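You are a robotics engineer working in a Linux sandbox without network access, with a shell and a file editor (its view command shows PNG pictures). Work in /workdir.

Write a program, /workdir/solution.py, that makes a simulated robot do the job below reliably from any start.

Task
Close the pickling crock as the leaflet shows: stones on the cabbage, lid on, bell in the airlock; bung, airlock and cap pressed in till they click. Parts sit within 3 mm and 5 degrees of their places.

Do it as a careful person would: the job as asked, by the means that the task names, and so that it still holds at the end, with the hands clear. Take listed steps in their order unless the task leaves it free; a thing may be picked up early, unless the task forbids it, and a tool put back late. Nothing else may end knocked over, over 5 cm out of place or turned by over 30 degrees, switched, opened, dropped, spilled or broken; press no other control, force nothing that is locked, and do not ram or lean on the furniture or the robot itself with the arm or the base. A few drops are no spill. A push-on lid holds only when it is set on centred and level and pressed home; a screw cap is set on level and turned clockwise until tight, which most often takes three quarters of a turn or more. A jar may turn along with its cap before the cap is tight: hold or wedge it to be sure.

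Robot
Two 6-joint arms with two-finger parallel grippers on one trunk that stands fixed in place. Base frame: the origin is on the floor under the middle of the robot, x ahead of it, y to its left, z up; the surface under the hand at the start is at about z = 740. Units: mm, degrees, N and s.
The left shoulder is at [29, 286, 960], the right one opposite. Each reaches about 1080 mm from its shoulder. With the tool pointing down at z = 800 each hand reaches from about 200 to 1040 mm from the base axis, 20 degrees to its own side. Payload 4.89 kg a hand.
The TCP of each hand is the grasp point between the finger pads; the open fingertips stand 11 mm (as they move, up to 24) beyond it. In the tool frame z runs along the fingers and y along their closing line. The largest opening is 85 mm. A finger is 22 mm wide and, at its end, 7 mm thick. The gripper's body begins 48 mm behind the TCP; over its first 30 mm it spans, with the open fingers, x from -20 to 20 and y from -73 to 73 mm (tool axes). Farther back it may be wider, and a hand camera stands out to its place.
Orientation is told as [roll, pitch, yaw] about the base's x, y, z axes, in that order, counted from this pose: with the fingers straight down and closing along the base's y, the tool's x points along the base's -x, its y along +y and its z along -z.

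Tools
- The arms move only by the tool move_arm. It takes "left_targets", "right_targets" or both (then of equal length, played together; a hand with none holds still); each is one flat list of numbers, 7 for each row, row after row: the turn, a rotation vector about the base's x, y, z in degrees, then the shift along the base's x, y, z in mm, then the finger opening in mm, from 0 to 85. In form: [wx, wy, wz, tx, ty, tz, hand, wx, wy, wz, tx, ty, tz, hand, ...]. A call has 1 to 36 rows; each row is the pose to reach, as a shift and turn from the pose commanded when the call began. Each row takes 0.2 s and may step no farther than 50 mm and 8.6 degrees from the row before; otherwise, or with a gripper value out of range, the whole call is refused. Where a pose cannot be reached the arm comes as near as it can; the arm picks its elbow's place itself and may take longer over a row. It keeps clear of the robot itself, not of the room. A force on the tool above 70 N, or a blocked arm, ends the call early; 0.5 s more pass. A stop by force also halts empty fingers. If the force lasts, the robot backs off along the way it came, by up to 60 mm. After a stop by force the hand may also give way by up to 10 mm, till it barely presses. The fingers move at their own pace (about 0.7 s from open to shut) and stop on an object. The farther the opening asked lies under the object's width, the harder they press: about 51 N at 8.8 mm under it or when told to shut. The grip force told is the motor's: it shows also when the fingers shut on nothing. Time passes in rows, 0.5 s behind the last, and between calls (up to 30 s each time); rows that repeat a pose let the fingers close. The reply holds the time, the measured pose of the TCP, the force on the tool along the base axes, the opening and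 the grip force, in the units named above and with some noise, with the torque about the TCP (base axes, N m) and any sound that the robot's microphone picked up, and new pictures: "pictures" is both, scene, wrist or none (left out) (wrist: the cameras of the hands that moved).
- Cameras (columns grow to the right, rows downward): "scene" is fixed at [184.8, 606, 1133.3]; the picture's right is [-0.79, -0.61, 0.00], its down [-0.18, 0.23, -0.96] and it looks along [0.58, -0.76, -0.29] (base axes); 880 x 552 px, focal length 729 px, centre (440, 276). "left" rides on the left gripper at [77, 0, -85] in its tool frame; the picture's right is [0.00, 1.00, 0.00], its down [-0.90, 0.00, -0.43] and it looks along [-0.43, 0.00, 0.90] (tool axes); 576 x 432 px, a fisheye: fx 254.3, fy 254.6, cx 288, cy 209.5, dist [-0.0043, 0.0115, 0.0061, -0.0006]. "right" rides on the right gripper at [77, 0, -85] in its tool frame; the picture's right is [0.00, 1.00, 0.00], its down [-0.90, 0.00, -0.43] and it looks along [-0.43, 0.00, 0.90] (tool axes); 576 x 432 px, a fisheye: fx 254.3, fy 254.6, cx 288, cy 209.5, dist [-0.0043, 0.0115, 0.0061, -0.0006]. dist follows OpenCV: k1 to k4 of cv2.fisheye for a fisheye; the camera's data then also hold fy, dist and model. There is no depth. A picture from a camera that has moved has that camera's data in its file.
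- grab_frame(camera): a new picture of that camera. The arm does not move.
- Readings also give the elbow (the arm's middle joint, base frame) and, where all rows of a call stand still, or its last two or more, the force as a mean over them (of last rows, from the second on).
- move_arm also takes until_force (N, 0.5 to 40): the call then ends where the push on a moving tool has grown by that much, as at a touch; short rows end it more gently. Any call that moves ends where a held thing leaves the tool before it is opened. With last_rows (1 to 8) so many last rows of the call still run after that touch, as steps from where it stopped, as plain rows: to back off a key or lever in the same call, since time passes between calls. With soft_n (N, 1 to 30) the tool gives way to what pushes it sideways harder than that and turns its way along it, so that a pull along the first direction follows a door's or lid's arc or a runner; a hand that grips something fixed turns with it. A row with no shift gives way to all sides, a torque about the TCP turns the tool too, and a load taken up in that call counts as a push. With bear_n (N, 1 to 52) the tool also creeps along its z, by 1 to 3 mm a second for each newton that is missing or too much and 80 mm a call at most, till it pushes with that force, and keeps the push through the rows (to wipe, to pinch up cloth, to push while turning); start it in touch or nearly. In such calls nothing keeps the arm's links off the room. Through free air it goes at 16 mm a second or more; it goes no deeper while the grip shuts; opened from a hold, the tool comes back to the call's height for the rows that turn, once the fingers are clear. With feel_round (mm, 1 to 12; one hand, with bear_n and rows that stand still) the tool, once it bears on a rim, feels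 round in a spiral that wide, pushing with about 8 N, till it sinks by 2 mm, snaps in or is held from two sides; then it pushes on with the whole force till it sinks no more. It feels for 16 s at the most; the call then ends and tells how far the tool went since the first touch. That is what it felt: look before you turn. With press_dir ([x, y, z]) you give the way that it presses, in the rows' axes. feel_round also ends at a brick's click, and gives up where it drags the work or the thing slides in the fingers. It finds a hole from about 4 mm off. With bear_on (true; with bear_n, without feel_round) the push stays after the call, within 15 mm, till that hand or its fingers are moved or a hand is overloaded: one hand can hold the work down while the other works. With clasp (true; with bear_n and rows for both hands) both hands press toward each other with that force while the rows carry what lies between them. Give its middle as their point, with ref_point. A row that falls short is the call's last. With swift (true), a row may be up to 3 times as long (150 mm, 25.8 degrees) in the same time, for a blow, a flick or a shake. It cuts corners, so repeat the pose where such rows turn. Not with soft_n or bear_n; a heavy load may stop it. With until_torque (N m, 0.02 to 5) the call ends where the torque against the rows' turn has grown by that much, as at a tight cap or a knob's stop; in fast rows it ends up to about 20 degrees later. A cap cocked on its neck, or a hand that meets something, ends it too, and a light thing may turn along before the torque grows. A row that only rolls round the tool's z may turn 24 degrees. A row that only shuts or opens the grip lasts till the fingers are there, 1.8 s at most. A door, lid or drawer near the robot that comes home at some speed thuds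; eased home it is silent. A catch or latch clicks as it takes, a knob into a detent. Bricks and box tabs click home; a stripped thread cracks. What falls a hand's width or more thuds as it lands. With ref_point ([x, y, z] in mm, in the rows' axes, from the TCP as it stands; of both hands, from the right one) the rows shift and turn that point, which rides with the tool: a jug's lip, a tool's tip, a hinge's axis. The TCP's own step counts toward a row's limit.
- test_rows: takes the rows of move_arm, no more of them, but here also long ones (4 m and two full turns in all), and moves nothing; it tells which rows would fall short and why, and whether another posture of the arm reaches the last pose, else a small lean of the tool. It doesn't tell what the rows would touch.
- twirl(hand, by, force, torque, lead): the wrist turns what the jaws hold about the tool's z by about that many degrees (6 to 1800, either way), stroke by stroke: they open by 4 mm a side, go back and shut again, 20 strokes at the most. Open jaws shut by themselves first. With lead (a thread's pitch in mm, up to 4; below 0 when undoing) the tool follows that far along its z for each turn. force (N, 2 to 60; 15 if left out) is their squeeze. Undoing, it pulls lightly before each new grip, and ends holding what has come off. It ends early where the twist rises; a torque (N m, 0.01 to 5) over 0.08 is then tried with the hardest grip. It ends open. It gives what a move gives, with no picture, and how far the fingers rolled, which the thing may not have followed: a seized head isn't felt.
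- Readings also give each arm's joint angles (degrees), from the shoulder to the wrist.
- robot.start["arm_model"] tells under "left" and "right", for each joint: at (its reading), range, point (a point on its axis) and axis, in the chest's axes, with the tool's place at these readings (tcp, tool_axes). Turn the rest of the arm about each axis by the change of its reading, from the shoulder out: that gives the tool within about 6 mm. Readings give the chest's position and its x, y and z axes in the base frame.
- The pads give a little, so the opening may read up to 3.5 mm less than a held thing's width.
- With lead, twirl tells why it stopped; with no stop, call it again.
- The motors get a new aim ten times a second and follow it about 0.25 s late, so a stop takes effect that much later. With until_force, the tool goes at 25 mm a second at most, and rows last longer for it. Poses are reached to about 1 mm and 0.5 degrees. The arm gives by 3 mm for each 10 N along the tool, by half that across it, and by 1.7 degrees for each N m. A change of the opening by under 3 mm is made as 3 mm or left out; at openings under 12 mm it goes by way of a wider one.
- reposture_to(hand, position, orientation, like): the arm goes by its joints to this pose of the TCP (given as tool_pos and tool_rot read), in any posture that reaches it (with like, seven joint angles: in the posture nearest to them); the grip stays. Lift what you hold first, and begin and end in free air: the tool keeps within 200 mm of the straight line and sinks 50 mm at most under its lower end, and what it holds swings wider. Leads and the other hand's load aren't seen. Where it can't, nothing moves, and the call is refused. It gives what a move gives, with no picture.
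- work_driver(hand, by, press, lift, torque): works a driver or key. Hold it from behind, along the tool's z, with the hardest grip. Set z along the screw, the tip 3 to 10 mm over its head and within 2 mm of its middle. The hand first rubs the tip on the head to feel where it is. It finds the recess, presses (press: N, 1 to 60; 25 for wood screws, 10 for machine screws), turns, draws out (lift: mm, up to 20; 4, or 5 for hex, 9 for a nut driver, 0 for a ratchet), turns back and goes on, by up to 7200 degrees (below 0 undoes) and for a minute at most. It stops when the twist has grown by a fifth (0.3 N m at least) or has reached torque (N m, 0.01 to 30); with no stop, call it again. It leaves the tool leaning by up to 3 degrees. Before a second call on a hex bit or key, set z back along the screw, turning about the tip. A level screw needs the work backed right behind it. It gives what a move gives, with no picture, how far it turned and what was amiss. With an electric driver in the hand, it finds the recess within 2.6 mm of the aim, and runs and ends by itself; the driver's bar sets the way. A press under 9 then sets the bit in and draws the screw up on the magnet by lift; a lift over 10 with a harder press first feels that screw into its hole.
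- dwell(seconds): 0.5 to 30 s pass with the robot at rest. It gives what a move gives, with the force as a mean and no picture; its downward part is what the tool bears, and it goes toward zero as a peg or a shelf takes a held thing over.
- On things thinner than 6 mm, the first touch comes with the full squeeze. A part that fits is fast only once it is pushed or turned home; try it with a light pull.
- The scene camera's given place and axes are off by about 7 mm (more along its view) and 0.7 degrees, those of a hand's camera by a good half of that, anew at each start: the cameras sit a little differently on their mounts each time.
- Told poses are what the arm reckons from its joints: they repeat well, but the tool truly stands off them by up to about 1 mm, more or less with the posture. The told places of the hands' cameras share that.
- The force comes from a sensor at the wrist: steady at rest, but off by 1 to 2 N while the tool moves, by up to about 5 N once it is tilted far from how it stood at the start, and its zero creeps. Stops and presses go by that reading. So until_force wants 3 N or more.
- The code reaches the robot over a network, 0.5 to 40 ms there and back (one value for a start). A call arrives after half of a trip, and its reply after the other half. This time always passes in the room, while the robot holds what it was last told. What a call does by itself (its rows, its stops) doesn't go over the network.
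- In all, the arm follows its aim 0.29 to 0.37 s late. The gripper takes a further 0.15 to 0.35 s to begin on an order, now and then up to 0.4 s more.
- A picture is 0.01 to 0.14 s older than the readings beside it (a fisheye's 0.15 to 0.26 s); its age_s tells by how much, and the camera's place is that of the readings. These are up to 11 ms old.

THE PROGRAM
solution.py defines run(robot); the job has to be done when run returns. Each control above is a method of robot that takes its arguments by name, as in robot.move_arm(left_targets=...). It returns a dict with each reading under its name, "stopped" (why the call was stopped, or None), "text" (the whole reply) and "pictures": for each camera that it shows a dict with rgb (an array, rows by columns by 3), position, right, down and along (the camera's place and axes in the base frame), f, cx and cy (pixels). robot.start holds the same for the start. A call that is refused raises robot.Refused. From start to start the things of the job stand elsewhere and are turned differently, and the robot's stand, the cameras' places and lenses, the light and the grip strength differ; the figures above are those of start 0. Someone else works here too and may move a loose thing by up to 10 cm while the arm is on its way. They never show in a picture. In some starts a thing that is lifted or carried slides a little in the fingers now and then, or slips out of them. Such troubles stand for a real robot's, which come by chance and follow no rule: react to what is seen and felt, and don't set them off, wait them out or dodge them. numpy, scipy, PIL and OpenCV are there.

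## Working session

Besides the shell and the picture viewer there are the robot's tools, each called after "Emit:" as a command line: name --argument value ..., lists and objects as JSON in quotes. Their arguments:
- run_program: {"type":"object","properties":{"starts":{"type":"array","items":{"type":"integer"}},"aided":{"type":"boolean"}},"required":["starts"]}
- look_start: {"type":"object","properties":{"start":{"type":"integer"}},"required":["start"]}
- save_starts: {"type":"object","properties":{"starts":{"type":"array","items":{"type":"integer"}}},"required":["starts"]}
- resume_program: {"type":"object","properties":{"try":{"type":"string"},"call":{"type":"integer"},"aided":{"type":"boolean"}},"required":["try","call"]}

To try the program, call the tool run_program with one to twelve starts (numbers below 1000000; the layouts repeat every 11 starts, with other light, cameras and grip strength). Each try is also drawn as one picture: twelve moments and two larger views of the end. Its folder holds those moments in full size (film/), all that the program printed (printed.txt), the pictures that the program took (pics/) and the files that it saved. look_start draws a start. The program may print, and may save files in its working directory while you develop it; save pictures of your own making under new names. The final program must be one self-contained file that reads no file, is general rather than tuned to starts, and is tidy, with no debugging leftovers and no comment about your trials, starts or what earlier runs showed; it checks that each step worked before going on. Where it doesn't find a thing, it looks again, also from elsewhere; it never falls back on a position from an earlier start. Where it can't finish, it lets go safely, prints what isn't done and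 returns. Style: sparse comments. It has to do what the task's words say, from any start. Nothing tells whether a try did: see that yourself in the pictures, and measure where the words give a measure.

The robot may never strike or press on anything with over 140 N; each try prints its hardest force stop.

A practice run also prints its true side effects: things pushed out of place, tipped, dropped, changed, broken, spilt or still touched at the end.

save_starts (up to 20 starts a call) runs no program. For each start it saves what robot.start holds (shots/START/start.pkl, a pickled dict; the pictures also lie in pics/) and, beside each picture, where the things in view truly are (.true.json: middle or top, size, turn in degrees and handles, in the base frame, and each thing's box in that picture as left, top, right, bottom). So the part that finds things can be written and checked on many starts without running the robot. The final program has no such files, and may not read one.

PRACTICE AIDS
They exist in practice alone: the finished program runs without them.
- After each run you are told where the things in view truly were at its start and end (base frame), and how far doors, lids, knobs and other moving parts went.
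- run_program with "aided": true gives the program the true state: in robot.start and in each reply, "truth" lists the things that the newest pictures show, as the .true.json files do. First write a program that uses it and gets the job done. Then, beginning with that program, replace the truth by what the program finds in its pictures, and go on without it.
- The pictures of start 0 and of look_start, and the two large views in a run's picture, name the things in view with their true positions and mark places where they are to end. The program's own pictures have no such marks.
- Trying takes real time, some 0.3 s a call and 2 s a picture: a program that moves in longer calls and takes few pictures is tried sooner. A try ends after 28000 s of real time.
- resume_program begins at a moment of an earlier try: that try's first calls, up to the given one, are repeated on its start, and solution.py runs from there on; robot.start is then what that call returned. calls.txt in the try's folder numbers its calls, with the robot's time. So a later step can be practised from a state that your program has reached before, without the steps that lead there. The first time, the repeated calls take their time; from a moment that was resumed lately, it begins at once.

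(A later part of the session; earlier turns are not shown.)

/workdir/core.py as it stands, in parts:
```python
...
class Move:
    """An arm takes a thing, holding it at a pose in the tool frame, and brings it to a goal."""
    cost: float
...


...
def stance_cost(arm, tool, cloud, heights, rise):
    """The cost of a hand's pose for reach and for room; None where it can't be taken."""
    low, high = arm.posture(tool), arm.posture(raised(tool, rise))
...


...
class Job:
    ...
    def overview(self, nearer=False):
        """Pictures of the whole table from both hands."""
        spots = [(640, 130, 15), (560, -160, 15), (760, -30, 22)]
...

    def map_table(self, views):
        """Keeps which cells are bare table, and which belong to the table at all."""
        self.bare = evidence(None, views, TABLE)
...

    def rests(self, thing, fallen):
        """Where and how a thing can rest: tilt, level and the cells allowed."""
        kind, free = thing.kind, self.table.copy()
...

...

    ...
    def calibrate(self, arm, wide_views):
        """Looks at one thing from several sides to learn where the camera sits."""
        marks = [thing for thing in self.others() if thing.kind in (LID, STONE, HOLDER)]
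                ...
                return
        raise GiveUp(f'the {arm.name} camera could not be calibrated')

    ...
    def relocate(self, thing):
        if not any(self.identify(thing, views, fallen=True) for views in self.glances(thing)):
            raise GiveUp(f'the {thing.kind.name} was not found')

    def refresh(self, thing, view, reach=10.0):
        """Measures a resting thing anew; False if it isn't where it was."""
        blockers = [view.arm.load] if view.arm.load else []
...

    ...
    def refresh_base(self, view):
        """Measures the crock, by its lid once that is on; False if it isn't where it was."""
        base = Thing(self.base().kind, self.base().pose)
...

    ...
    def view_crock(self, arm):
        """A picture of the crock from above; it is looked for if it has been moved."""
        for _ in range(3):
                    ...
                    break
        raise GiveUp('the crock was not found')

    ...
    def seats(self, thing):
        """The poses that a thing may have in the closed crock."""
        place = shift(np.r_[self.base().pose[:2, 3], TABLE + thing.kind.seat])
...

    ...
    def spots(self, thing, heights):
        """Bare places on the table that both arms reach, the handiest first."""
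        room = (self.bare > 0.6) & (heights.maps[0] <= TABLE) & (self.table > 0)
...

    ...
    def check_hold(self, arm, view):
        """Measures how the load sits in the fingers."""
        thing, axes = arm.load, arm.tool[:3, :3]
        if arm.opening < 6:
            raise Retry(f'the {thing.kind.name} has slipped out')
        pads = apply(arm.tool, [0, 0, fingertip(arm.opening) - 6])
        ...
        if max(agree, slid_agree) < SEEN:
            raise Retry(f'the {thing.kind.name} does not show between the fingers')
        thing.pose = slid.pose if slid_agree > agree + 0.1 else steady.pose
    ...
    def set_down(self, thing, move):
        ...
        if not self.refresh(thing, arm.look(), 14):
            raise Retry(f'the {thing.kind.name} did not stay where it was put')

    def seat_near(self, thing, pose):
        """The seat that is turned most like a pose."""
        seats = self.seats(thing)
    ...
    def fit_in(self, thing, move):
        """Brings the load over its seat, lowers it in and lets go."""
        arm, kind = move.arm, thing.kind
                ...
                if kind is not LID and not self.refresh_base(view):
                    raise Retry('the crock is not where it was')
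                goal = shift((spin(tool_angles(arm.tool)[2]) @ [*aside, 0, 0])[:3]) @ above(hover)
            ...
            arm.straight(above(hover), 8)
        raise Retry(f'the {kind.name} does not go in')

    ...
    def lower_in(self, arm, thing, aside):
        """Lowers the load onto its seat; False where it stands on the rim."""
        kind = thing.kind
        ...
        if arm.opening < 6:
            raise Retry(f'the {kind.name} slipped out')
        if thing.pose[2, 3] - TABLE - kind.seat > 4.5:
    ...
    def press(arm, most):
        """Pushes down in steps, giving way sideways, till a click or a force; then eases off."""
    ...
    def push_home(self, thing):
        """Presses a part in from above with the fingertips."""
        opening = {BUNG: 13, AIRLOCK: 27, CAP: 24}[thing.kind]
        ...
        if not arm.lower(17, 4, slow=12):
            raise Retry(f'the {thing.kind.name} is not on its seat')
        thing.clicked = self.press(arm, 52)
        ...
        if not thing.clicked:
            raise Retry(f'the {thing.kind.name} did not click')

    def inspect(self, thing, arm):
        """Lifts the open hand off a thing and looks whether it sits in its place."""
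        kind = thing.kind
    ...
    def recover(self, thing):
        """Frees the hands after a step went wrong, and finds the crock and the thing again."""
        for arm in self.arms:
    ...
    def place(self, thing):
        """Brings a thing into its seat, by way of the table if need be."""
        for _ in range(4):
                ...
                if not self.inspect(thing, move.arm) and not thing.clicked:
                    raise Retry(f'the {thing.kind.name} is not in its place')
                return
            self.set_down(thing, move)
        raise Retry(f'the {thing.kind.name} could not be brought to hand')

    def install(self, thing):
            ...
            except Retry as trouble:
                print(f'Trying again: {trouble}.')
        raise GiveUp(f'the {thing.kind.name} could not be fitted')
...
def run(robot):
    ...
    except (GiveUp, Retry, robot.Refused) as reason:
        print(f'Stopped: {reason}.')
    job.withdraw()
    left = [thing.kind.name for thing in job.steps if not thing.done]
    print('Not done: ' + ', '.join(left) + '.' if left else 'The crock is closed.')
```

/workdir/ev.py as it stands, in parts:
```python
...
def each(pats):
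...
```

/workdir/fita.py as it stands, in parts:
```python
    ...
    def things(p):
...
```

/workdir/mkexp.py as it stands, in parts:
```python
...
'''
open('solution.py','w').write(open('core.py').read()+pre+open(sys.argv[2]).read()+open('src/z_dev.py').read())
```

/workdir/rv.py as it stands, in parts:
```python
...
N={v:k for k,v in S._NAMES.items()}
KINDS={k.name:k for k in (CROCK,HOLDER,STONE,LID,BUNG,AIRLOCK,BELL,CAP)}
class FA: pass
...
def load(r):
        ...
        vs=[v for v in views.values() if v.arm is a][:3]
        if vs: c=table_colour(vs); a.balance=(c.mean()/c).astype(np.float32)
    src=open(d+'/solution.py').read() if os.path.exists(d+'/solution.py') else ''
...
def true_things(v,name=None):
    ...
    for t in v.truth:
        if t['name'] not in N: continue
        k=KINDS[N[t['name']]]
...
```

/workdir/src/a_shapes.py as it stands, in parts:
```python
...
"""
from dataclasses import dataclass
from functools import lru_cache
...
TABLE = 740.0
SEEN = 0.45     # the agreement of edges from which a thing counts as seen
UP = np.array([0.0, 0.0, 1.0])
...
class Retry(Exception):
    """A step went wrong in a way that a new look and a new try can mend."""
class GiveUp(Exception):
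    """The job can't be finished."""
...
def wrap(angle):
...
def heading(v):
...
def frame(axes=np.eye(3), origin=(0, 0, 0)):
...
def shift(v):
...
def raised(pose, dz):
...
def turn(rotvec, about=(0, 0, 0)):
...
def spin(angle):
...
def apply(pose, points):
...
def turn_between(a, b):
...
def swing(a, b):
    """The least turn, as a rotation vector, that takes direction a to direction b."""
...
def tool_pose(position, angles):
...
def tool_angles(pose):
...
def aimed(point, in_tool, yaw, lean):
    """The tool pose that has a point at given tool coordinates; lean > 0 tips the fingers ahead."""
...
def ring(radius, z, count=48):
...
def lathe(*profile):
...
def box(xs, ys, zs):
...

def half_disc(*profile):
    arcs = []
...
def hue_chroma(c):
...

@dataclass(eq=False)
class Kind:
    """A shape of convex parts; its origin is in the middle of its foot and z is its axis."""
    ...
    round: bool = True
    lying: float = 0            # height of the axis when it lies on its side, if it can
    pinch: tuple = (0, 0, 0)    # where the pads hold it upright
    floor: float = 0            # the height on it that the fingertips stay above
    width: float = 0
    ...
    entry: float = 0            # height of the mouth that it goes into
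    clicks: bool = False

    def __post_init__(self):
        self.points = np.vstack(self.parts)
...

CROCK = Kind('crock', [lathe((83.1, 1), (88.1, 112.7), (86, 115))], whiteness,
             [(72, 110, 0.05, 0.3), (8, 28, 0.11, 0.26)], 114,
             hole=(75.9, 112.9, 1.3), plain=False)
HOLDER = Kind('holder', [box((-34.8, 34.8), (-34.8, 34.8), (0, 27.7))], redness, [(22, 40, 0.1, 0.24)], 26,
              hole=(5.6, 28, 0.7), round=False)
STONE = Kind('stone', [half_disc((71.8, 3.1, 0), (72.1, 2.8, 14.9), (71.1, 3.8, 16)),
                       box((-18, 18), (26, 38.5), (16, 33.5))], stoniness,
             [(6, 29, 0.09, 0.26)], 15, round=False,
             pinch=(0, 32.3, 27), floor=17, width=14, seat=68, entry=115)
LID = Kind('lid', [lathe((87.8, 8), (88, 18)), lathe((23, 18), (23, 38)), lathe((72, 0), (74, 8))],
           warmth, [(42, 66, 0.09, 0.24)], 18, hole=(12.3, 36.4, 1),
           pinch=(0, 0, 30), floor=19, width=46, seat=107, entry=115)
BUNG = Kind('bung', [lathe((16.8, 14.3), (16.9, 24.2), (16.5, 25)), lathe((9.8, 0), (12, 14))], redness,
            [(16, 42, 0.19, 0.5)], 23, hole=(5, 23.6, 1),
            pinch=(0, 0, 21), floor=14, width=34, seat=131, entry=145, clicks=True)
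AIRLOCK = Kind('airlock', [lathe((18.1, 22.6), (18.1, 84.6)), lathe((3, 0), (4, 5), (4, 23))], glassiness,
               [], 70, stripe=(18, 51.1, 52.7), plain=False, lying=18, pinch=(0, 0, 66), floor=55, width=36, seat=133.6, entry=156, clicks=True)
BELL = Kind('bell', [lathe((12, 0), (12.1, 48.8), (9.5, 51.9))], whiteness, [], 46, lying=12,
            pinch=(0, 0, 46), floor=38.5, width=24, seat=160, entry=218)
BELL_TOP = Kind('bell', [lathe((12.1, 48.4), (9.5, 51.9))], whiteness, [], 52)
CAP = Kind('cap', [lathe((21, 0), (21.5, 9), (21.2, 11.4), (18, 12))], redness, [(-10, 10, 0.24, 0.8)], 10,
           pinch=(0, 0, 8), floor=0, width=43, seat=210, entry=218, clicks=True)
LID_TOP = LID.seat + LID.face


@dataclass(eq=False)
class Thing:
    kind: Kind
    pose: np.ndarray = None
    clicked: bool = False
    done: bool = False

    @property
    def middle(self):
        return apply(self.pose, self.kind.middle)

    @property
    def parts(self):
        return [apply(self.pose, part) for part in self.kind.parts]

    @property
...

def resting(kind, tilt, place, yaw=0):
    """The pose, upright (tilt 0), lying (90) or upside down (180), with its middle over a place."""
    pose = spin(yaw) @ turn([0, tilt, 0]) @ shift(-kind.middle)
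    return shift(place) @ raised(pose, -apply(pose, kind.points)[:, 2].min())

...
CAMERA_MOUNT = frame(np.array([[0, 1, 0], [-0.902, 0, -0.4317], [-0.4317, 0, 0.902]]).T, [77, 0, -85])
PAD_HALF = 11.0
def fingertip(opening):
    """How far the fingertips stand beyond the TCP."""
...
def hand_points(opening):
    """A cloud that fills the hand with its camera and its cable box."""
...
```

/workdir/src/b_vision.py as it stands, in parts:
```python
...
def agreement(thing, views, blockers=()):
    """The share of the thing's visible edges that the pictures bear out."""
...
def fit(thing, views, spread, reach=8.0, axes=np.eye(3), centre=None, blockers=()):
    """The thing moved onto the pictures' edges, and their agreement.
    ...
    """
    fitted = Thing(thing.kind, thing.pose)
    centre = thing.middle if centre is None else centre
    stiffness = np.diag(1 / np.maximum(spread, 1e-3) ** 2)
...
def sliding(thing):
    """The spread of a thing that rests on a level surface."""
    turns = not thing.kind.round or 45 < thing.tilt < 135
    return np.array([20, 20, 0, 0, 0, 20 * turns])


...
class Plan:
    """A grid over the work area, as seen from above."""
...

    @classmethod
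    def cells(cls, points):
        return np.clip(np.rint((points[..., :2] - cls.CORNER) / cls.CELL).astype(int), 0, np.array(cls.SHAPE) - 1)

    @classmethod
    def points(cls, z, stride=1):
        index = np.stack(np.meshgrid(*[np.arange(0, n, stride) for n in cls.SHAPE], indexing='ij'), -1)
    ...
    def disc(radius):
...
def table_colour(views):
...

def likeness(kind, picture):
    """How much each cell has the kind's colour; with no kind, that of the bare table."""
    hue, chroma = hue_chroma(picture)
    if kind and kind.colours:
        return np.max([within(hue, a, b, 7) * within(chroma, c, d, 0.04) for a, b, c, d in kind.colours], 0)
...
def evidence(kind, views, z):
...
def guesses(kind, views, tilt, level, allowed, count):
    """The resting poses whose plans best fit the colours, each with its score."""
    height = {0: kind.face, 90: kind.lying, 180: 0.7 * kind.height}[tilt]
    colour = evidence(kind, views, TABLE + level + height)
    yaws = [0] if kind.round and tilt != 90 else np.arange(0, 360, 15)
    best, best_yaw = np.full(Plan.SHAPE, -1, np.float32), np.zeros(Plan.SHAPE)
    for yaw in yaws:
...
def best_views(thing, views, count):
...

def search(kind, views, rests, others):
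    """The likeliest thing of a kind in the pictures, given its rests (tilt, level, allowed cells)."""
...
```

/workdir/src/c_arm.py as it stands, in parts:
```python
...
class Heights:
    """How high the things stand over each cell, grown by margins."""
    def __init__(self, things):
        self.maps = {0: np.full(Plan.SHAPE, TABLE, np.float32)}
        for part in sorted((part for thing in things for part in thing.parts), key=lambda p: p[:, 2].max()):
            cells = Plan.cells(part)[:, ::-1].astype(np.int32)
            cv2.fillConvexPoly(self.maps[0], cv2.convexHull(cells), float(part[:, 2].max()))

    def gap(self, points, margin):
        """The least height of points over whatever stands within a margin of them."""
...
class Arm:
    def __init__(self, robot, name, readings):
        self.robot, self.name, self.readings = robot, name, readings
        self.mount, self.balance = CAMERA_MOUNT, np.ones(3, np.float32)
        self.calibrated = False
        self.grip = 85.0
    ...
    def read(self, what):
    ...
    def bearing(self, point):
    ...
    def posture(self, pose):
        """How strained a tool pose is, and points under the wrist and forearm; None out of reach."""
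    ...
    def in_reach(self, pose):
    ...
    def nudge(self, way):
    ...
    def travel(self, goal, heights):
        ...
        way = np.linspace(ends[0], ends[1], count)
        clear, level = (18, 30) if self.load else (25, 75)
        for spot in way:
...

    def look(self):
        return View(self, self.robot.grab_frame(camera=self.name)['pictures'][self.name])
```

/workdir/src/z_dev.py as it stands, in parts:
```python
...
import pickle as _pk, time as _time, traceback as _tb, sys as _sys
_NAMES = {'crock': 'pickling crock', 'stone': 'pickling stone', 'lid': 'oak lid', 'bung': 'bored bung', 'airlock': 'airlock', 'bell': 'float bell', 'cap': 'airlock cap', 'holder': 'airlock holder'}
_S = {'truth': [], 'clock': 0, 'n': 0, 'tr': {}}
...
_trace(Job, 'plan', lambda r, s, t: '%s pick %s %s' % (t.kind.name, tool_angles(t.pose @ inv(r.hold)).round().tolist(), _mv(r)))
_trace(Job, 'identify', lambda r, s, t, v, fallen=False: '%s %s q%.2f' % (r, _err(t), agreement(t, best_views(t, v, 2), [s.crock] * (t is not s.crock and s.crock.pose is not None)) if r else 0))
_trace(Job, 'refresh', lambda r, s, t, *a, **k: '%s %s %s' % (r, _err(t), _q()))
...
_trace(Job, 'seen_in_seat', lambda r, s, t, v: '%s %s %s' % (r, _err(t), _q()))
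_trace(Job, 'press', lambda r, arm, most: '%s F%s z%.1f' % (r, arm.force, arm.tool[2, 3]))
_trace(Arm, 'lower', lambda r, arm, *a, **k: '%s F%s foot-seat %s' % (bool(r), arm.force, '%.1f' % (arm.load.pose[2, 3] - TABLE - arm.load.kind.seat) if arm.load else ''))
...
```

View /workdir/v/a.png

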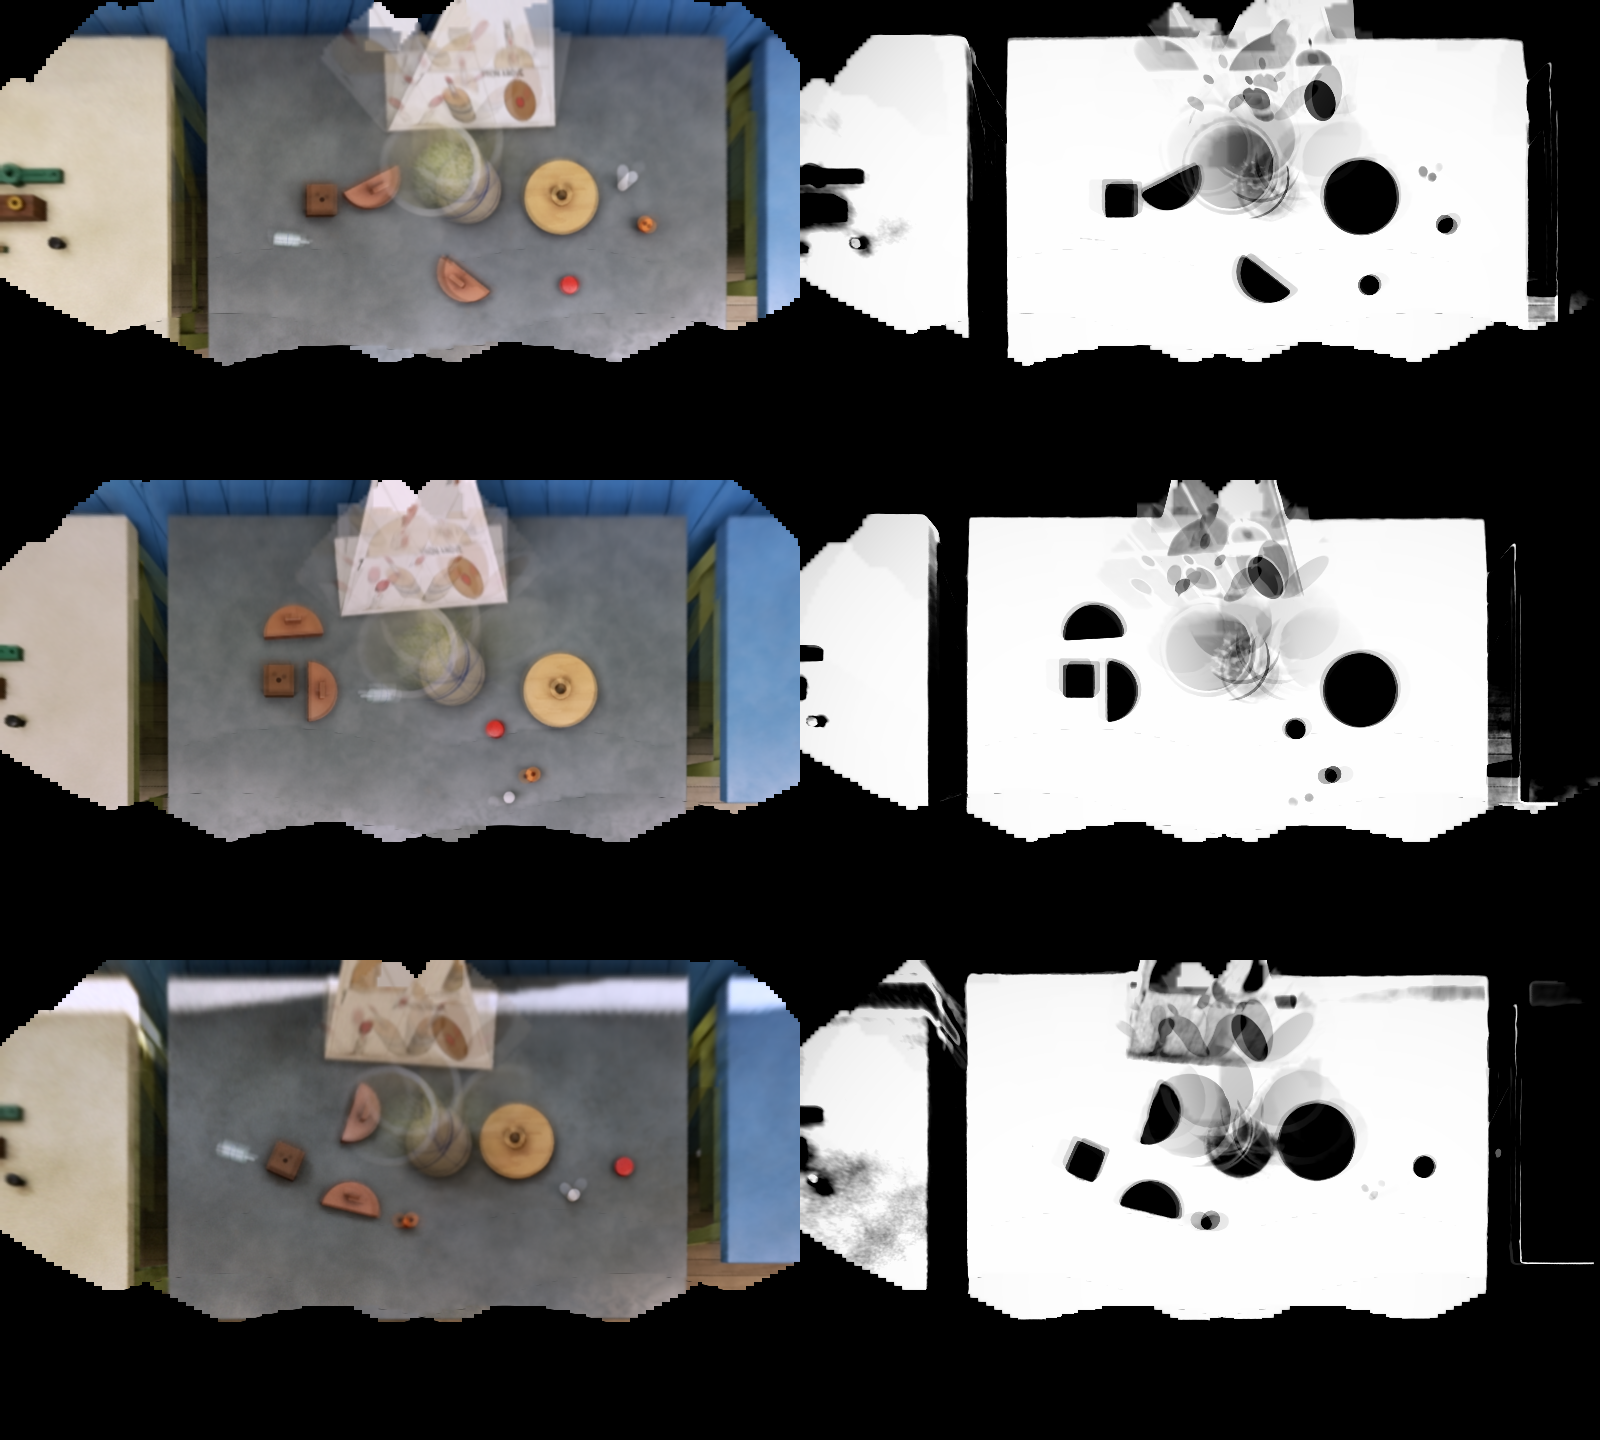

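```bash
cd /workdir && cp -r src src_v1 && python3 - <<'EOF'
import re
def sub(path, old, new, count=1):
    s=open(path).read()
    assert s.count(old)>=1, (path, old)
    open(path,'w').write(s.replace(old,new) if count==0 else s.replace(old,new,count))
A='src/a_shapes.py'
sub(A,'''    lying: float = 0            # height of the axis when it lies on its side, if it can
    pinch: tuple = (0, 0, 0)    # where the pads hold it upright
''','''    rests: tuple = (0,)         # the tilts at which it stays on a level surface, the usual one first
    pinch: tuple = (0, 0, 0)    # where the pads best hold it
''')
s=open(A).read()
i=s.index("CROCK = Kind("); j=s.index("@dataclass(eq=False)\nclass Thing")
s=s[:i]+'''CROCK = Kind('crock', [lathe((83.1, 1), (88.1, 112.7), (86, 115))], whiteness,
             [(72, 110, 0.05, 0.3), (8, 28, 0.11, 0.26)], 114, hole=(75.9, 112.9, 1.3), plain=False)
LEAFLET = Kind('leaflet', [wedge((x, 2 * x), (x + 22, 2 * x + 44)) for x in range(0, 132, 22)], whiteness,
               [], 0, plain=False, round=False)
HOLDER = Kind('holder', [box((-34.8, 34.8), (-34.8, 34.8), (0, 27.7))], redness,
              [(22, 40, 0.1, 0.24)], 26, hole=(5.6, 28, 0.7), round=False)
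STONE = Kind('stone', [half_disc((71.8, 3.1, 0), (72.1, 2.8, 14.9), (71.1, 3.8, 16)),
                       box((-18, 18), (26, 38.5), (16, 33.5))], stoniness,
             [(6, 29, 0.09, 0.26)], 15, round=False,
             pinch=(0, 32.3, 27), floor=17, width=14, seat=68, entry=115)
LID = Kind('lid', [lathe((87.8, 8), (88, 18)), lathe((23, 18), (23, 38)), lathe((72, 0), (74, 8))], warmth,
           [(42, 66, 0.09, 0.24)], 18, hole=(12.3, 36.4, 1),
           pinch=(0, 0, 30), floor=19, width=46, seat=107, entry=115, play=6)
BUNG = Kind('bung', [lathe((16.8, 14.3), (16.9, 24.2), (16.5, 25)), lathe((9.8, 0), (12, 14))], redness,
            [(16, 42, 0.19, 0.5)], 23, hole=(5, 23.6, 1), rests=(0, 65, 90, 180),
            pinch=(0, 0, 21), floor=14, width=34, seat=131, entry=145, clicks=True)
AIRLOCK = Kind('airlock', [lathe((18.1, 22.6), (18.1, 84.6)), lathe((3, 0), (4, 5), (4, 23))], glassiness,
               [], 70, stripe=(18, 51.1, 52.7), plain=False, rests=(90, 180),
               pinch=(0, 0, 54), floor=32, width=36, seat=133.6, entry=156, clicks=True)
BELL = Kind('bell', [lathe((12, 0), (12.1, 48.8), (9.5, 51.9))], whiteness,
            [], 46, rests=(0, 90, 180),
            pinch=(0, 0, 46), floor=38.5, width=24, seat=160, entry=218, play=5)
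BELL_TOP = Kind('bell', [lathe((12.1, 48.4), (9.5, 51.9))], whiteness, [], 52)
CAP = Kind('cap', [lathe((21, 0), (21.5, 9), (21.2, 11.4), (18, 12))], redness,
           [(-10, 10, 0.24, 0.8)], 10, rests=(0, 90, 180),
           pinch=(0, 0, 7), floor=0, width=43, seat=210, entry=218, clicks=True)


'''+s[j:]
open(A,'w').write(s)
sub(A,'''    clicks: bool = False

    def __post''','''    play: float = 2.5           # how far from its seat it may be seen to sit
    clicks: bool = False

    def __post''')
sub(A,'''def half_disc(''','''def wedge(front, back):
    return np.array([[x, y, z] for x, top in (front, back) for y in (-210, 210) for z in (0, top)], float)


def half_disc(''')
sub(A,'''    clicked: bool = False
    done''','''    askew: bool = False         # it leans on something
    clicked: bool = False
    done''')
sub(A,'''

def resting(kind, tilt, place, yaw=0):
    """The pose, upright (tilt 0), lying (90) or upside down (180), with its middle over a place."""''','''
    @property
    def rest(self):
        return min((0, *self.kind.rests), key=lambda tilt: abs(tilt - self.tilt))


def resting(kind, tilt, place, yaw=0):
    """The pose at a tilt, from upright (0) to upside down (180), with its middle over a place."""''')

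B='src/b_vision.py'
sub(B,'''    fitted = Thing(thing.kind, thing.pose)
    centre = thing.middle''','''    fitted = Thing(thing.kind, thing.pose, thing.askew)
    centre = thing.middle''')
sub(B,'''    """The spread of a thing that rests on a level surface."""
    turns = not thing.kind.round or 45 < thing.tilt < 135
    return np.array([20, 20, 0, 0, 0, 20 * turns])
''','''    """The spread of a thing at rest."""
    if thing.askew:
        return np.array([20, 20, 3, 3, 3, 20])
    return np.array([20, 20, 0, 0, 0, 20 * (not thing.kind.round or thing.rest % 180 > 0)])


def fit_askew(thing, views, blockers):
    """The best fit of a thing that may lean on others."""
    tips = [np.zeros(3)] + [turn([0, 0, yaw])[:3, 0] * 18 for yaw in range(0, 360, 60)]
    starts = [Thing(thing.kind, turn(tip, thing.middle) @ thing.pose, askew=True) for tip in tips]
    spread = np.array([15, 15, 15, 12, 12, 15])
    rough = [fit(start, views, spread, 18, blockers=blockers)[0] for start in starts]
    return max((fit(start, views, spread, 10, blockers=blockers) for start in rough), key=lambda each: each[1])
''')
sub(B,'''def likeness(kind, picture):
    """How much each cell has the kind's colour; with no kind, that of the bare table."""
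    hue, chroma = hue_chroma(picture)
''','''def likeness(kind, picture, grey):
    """How much each cell has the kind's colour; with no kind, that of the bare table."""
    hue, chroma = hue_chroma(picture)
    if kind is LEAFLET:
        return np.clip(4 * np.log((picture.max(-1).clip(0) + 15) / (grey + 15)) - 0.6, 0, 1)
''')
sub(B,"likeness(kind, picture)\n        weights","likeness(kind, picture, view.arm.grey)\n        weights")
sub(B,'''    height = {0: kind.face, 90: kind.lying, 180: 0.7 * kind.height}[tilt]
    colour = evidence(kind, views, TABLE + level + height)
    yaws = [0] if kind.round and tilt != 90 else np.arange(0, 360, 15)
''','''    height = Thing(kind, resting(kind, tilt, [0, 0, 0])).middle[2] if tilt else kind.face
    colour = evidence(kind, views, TABLE + level + height)
    yaws = [0] if kind.round and tilt % 180 == 0 else range(0, 360, 15)
    if kind is LEAFLET:
        yaws = range(-40, 41, 4)
''')
s=open(B).read()
s=s[:s.index('def search(')]+'''def search(kind, views, rests, blockers):
    """Things of a kind that the pictures may show, with their agreements, the likeliest first.

    rests tells how it may rest: each a tilt, a level and the cells allowed.
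    """
    found = []
    for tilt, level, allowed in rests:
        for guess, colour in guesses(kind, views, tilt, level, allowed, 1 if level else 3):
            chosen = best_views(guess, views, 2 if all(view.arm.calibrated for view in views) else 1)
            reach = np.clip(2500 / norm(guess.middle - chosen[0].eye), 6, 16)
            for yaw in (0, 180) if tilt % 180 else (0,):
                start = Thing(kind, turn([0, 0, yaw], guess.middle) @ guess.pose)
                thing, agree = fit(start, chosen, sliding(start), reach, blockers=blockers)
                found.append((agree + 0.3 * colour - 0.06 * (tilt == 180), thing, agree))
    return [(thing, agree) for _, thing, agree in sorted(found, key=lambda each: -each[0])]
'''
open(B,'w').write(s)

C='src/c_arm.py'
sub(C,'''        for part in sorted((part for thing in things for part in thing.parts), key=lambda p: p[:, 2].max()):
            cells = Plan.cells(part)[:, ::-1].astype(np.int32)
            cv2.fillConvexPoly(self.maps[0], cv2.convexHull(cells), float(part[:, 2].max()))
''','''        parts = [part for thing in things if thing.kind is not CROCK for part in thing.parts]
        parts.sort(key=lambda part: part[:, 2].max())
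        for crock in (thing for thing in things if thing.kind is CROCK):
            parts = crock.parts + [apply(crock.pose, ring(CROCK.hole[0], STONE.seat))] + parts
        for part in parts:
            Plan.paint(self.maps[0], part, part[:, 2].max())
''')
sub(B,'''    @classmethod
    def enlarge(''','''    @classmethod
    def paint(cls, grid, points, value):
        cv2.fillConvexPoly(grid, cv2.convexHull(cls.cells(points)[:, ::-1].astype(np.int32)), float(value))

    @classmethod
    def enlarge(''')
sub(C,"self.mount, self.balance = CAMERA_MOUNT, np.ones(3, np.float32)\n        self.calibrated = False","self.mount, self.calibrated = CAMERA_MOUNT, False\n        self.balance, self.grey = np.ones(3, np.float32), None")
sub(C,"(18, 30) if self.load","(18, 45) if self.load")
EOF
cat > src/d_job.py <<'EOF'

# ---------------------------------------------------------------- choosing grasps

@dataclass
class Move:
    """An arm takes a thing, holding it at a pose in the tool frame, and brings it to a goal."""
    cost: float
    arm: Arm
    hold: np.ndarray
    opening: float
    goal: np.ndarray = None
    final: bool = True


@lru_cache(maxsize=None)
def pad_place(kind, angle, tilts, clear):
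    """Where the fingertips best sit, from the pinch point, and how long a line the pads then hold.

    The fingers point at an angle to the thing's axis, and clear what it rests on at each of the tilts.
    """
    across, _, along = tool_pose([0, 0, 0], [0, -angle, 0])[:3, :3].T
    tips = box(np.arange(-24, 24, 0.5), [0], np.arange(-24, 24, 0.5))
    for tilt in np.radians(tilts):
        up = np.array([-np.sign(angle) * np.sin(tilt), 0, np.cos(tilt)])
        level = (kind.points @ up).min() if tilt else kind.floor
        tips = tips[(tips + kind.pinch) @ up - PAD_HALF * abs(across @ up) >= level + clear]
    line = box([0], [0], np.arange(kind.floor + 0.5, kind.height) - kind.pinch[2])[:, None] - tips
    behind, aside = -line @ along, abs(line @ across)
    held = (np.clip((PAD_HALF - aside) / 5, 0, 1) * np.clip(behind / 3, 0, 1) * (behind < 24)).sum(0)
    best = (np.minimum(held, 18) - 0.15 * norm(tips - 10 * along, axis=1)).argmax()
    return tips[best], held[best]


def grasps(thing, goal_tilt):
    """Ways to pinch a thing that is to be put at a tilt: its pose in the tool frame, the width held, a cost."""
    kind, rest = thing.kind, thing.rest
    if rest % 180:
        down = heading(-thing.pose[2, :3])
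        ways = [(down, rest), (down + 180, -rest)]
    else:
        ways = [(roll, rest) for roll in range(0, 360, 15 if kind.round else 90)]
    for roll, tilt in ways:
        endwise = not kind.round and roll % 180 > 0
        width = 38 if endwise else kind.width
        for lean in (-55, -48, -40, -30, -15, 0, 15, 30, 38) if rest else (0, 8, 16, 24, 32):
            angle = wrap(lean + tilt)
            for clear, extra in ((1.8, 0), (9, 2))[:1 + (kind is AIRLOCK)]:
                tip, held = pad_place(kind, angle, (rest, goal_tilt), clear)
                tool = shift(kind.pinch) @ spin(roll) @ aimed(tip, [0, 0, fingertip(width)], 0, angle)
                if held > 4:
                    yield inv(tool), width, extra + 3 * endwise + 0.7 * max(7 - held, 0) + (lean / 22) ** 2 * (not rest)


def stance_cost(arm, tool, cloud, heights, rise):
    """The cost of a hand's pose for reach and for room; None where it can't be taken."""
    if tool[2, 2] > -0.5:
        return None
    low, high = arm.posture(tool), arm.posture(raised(tool, rise))
    if not low or not high:
        return None
    body = np.vstack([apply(tool, cloud), low[1]])
    if heights.gap(body, 0) < 0.5 or low[1][:, 2].min() < TABLE + 25:
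        return None
    tight = sum(cost for margin, cost in ((3, 8), (10, 4), (22, 1.5)) if heights.gap(body, margin) < 0.5)
    return max(low[0], high[0]) + tight


def hover(thing, tool, opening):
    """The tool pose from which the hand looks at a thing, drawn back from its grasp till it is clear."""
    back = UP - tool[:3, 1] * tool[2, 1]
    rise = thing.top + 14 - apply(tool, hand_points(opening))[:, 2].min()
    return shift(back * rise / back[2]) @ tool


def pickups(thing, goal_tilt, arms, heights):
    moves = []
    for hold, width, cost in grasps(thing, goal_tilt):
        tool = thing.pose @ inv(hold)
        cost += 6 * sum(norm((tool - old)[:3, 3]) < 25 and norm(turn_between(tool, old)) < 25 for old in thing.balked)
        for arm in arms:
            ways = []
            for play, extra in ((22, 0), (12, 1.5), (7, 4)):
                stance = stance_cost(arm, tool, hand_points(width + play), heights, 50)
                if stance is not None:
                    ways.append(Move(cost + extra + stance, arm, hold, width + play))
                    if stance < 1.5:
                        break
            moves += sorted(ways, key=lambda move: move.cost)[:1]
    return sorted(moves, key=lambda move: move.cost)


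def cheapest(picks, goals, heights, rise):
    """The cheapest pairing of a pickup with a goal; goals are (pose, cost), and seats cost nothing."""
    best = None
    for pick in picks:
        if best and pick.cost >= best.cost:
            break
        cloud = hand_points(pick.opening)
        for goal, extra in goals:
            if abs(goal[2, 2]) < 0.9:
                goal = goal @ spin(heading(-goal[2, :3]) - heading(pick.hold[2, :3]))
            tool = goal @ inv(pick.hold)
            stance = stance_cost(pick.arm, tool, cloud, heights, rise)
            if stance is None:
                continue
            cost = pick.cost + extra + stance + 2 * (1 + tool[2, 2]) + 3 * (tool[2, 0] > 0.3) * (extra == 0)
            if not best or cost < best.cost:
                best = Move(cost, pick.arm, pick.hold, pick.opening, goal, final=extra == 0)
    return best


# ---------------------------------------------------------------- the job

class Job:
    def __init__(self, robot):
        self.arms = [Arm(robot, name, robot.start) for name in ('left', 'right')]
        self.crock, self.leaflet, self.holder, self.lid = Thing(CROCK), Thing(LEAFLET), Thing(HOLDER), Thing(LID)
        self.stones = [Thing(STONE), Thing(STONE)]
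        self.steps = self.stones + [self.lid] + [Thing(kind) for kind in (BUNG, AIRLOCK, BELL, CAP)]
        self.things = [self.leaflet, self.crock, self.lid] + self.stones + [self.holder] + self.steps[3:]
        self.table = np.ones(Plan.SHAPE, np.float32)
        self.bare = np.zeros(Plan.SHAPE, np.float32)

    def others(self, *left_out):
        return [thing for thing in self.things if thing.pose is not None and thing not in left_out]

    def nearest_arm(self, place):
        return min(self.arms, key=lambda arm: norm((arm.base - place)[:2]))

    def go(self, arm, goal):
        for other in self.arms:
            in_the_way = (other.tool[1, 3] - goal[1, 3]) * other.side < 620
            if other is not arm and in_the_way and norm((other.tool - other.home)[:3, 3]) > 30:
                self.go(other, other.home)
        stopped = arm.travel(goal, Heights(self.others(arm.load)))
        if stopped:
            raise Retry(f'the {arm.name} arm {stopped}')

    def look_at(self, arm, point, yaw, lean, distance, gap):
        """A picture of a point, taken with the hand a gap above everything."""
        pose = arm.in_reach(aimed(point, [15, 0, distance], arm.bearing(point) + yaw, lean))
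        lack = gap - Heights(self.others()).gap(arm.body(pose, hand_points(85)), 35)
        arm.grip = 85.0
        self.go(arm, arm.in_reach(raised(pose, max(lack, 0))))
        return arm.look()

    # ------------------------------------------------------------ finding

    def overview(self, nearer=False):
        """Pictures of the whole table from both hands."""
        spots = [(640, 130, 15), (560, -160, 15), (760, -30, 22)]
        if nearer:
            spots = [(x, y, 10) for y, xs in ((230, (540, 780)), (-20, (800, 560)), (-290, (560, 780))) for x in xs]
        views = []
        for arm in self.arms:
            arm.grip = 85.0
            for x, y, lean in spots:
                place = [arm.base[0] + x - 40, arm.base[1] + (y - 110 * (arm.side > 0)) * arm.side, TABLE + 330]
                self.go(arm, arm.in_reach(tool_pose(place, [0, -lean, 0])))
                views.append(arm.look())
            if arm is self.arms[0]:
                self.go(arm, arm.home)
        return views

    def map_table(self, views):
        """Keeps which cells are bare table, and which belong to the table at all."""
        self.bare = evidence(None, views, TABLE)
        grey = cv2.morphologyEx((self.bare > 0.5).astype(np.uint8), cv2.MORPH_OPEN, Plan.disc(40))
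        outline = max(cv2.findContours(grey, cv2.RETR_EXTERNAL, cv2.CHAIN_APPROX_SIMPLE)[0], key=cv2.contourArea)
        self.table = cv2.fillConvexPoly(np.zeros(Plan.SHAPE, np.float32), cv2.convexHull(outline), 1)

    def rests(self, thing, fallen):
        """Where and how a thing can rest: tilt, level and the cells allowed."""
        def around(other, radius):
            return norm(Plan.points(0)[..., :2] - other.middle[:2], axis=-1) < radius

        kind, free = thing.kind, self.table.copy()
        for other in self.others(thing):
            for part in other.parts * int(other.foot < TABLE + 10):
                Plan.paint(free, part, 0)
        tilts = kind.rests if fallen else kind.rests[:1]
        rests = [(tilt, 0, free) for tilt in tilts]
        if kind is AIRLOCK and self.holder.pose is not None:
            rests.append((0, HOLDER.height - 22, around(self.holder, 12)))
        if fallen and thing in self.steps and self.crock.pose is not None:
            supports = [self.holder, self.lid] + ([] if self.lid.done else [self.crock] + self.stones)
            for other in (other for other in self.others(thing) if other in supports):
                level, radius = other.foot - TABLE + other.kind.face, other.kind.radius + kind.radius / 2
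                rests += [(tilt, level, around(other, radius)) for tilt in tilts]
            rests += [(0, STONE.seat, around(self.crock, 60))] * (kind is STONE)
        return rests

    def blockers(self, thing):
        return [other for other in self.others(thing) if other is self.crock and thing.kind is not LEAFLET]

    def identify(self, thing, views):
        found = search(thing.kind, views, self.rests(thing, False), self.blockers(thing))
        thing.pose = next((seen.pose for seen, agree in found if agree > SEEN + 0.05), None)

    def survey(self):
        views = self.overview()
        for arm in self.arms:
            colour = table_colour([view for view in views if view.arm is arm])
            arm.grey, arm.balance = colour.mean(), (colour.mean() / colour).astype(np.float32)
        self.map_table(views)
        for thing in self.things[:6]:
            self.identify(thing, views)
        for arm in reversed(self.arms):
            self.calibrate(arm, [view for view in views if view.arm is arm])
        for thing in self.things:
            thing.pose = None
        for thing in self.things:
            self.identify(thing, views)
        for thing in self.things:
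            if thing.pose is None and thing not in (self.leaflet, self.holder):
                self.relocate(thing)

    def calibrate(self, arm, wide_views):
        """Looks at one thing from several sides to learn where the camera sits."""
        marks = [thing for thing in self.others() if thing.kind in (LID, STONE, HOLDER)]
        marks.sort(key=lambda thing: norm((thing.middle - arm.base)[:2]) - 120 * (thing.kind is LID))
        for mark in marks[:3]:
            views = [self.look_at(arm, mark.middle, *way, 25)
                     for way in ((-60, 0, 130), (0, 28, 130), (60, 0, 130), (0, 0, 210))]
            arm.mount = CAMERA_MOUNT
            near = [Thing(thing.kind, thing.pose) for thing in marks if norm(thing.middle - mark.middle) < 450]
            calibrate(arm, views + wide_views, near)
            closest = min(near, key=lambda thing: norm(thing.middle - mark.middle))
            if min(agreement(closest, [view]) for view in views) > 0.6:
                arm.calibrated = True
                return
        raise GiveUp(f'the {arm.name} camera could not be calibrated')

    def examine(self, thing, place, rests, yaw):
        """The likeliest sighting of a thing in close pictures of a place, and its agreement."""
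        def is_new(seen):
            return all(norm(seen.middle - other.middle) > 14 for other in self.others(thing))

        arm, point, blockers = self.nearest_arm(place), np.r_[place[:2], TABLE + 30], self.blockers(thing)
        views = [self.look_at(arm, point, yaw + side, lean, 170, 70) for side, lean in ((-55, 0), (0, 25), (55, 0))]
        found = [each for each in search(thing.kind, views, rests, blockers) if is_new(each[0])]
        if found and found[0][1] < 0.8 and thing in self.steps and not thing.done:
            leaning = [fit_askew(seen, views, blockers) for seen, _ in found[:4]]
            leaning = [each for each in leaning if is_new(each[0]) and each[1] > found[0][1] + 0.12]
            found = sorted(leaning, key=lambda each: -each[1]) + found
        return found[0] if found else (None, 0)

    def locate(self, thing, rests):
        """Looks for a thing round its last place, then all over the table; each lead is seen from close by."""
        for stage, yaw in enumerate((0, 20, -20)):
            leads, looked = self.others(*(other for other in self.things if other is not thing)), []
            if stage:
                found = search(thing.kind, self.overview(nearer=stage == 2), rests, self.blockers(thing))
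                leads = [seen for seen, _ in found]
            while leads and len(looked) < 4:
                place = leads.pop(0).middle
                if all(norm((place - old)[:2]) > 60 for old in looked):
                    looked.append(place)
                    seen, agree = self.examine(thing, place, rests, yaw)
                    if agree > SEEN + 0.1 and norm((seen.middle - place)[:2]) <= 80:
                        return seen
                    leads = [seen] * int(agree > 0.3) + leads
        raise GiveUp(f'the {thing.kind.name} was not found')

    def relocate(self, thing):
        seen = self.locate(thing, self.rests(thing, True))
        thing.pose, thing.askew = seen.pose, seen.askew

    def refresh(self, thing, view, reach=10.0):
        """Measures a resting thing anew; False if it isn't where it was."""
        blockers = [view.arm.load] if view.arm.load else []
        if thing.kind is not CROCK and thing.foot < self.crock.top - 20:
            blockers.append(self.crock)
        fitted, agree = fit(thing, [view], sliding(thing), reach, blockers=blockers)
        if norm(fitted.middle - thing.middle) > 3:
            fitted, agree = fit(fitted, [view], sliding(thing), reach, blockers=blockers)
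        if agree > SEEN:
            thing.pose = fitted.pose
        return agree > SEEN

    def base(self):
        return self.lid if self.lid.done else self.crock

    def built(self):
        return [thing for thing in self.others() if thing.done or thing is self.crock]

    def refresh_base(self, view):
        """Measures the crock, by its lid once that is on; False if it isn't where it was."""
        base = Thing(self.base().kind, self.base().pose)
        found = self.refresh(base, view)
        if found:
            self.move_built(base)
        return found

    def move_built(self, base):
        way = shift((base.middle - self.base().middle) * [1, 1, 0])
        for thing in self.built():
            thing.pose = way @ thing.pose

    def view_crock(self, arm):
        """A picture of the crock from above; it is looked for if it has been moved."""
        for _ in range(3):
            base = self.base()
            top = np.r_[base.middle[:2], max(thing.top for thing in self.built())]
            poses = [aimed(top, [25, 0, 100], arm.bearing(top) - 8, lean) for lean in (0, 10, 20, 30)]
            arm.grip = 85.0
            self.go(arm, next((pose for pose in poses if arm.posture(pose)), arm.in_reach(poses[-1])))
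            view = arm.look()
            if self.refresh_base(view):
                return view
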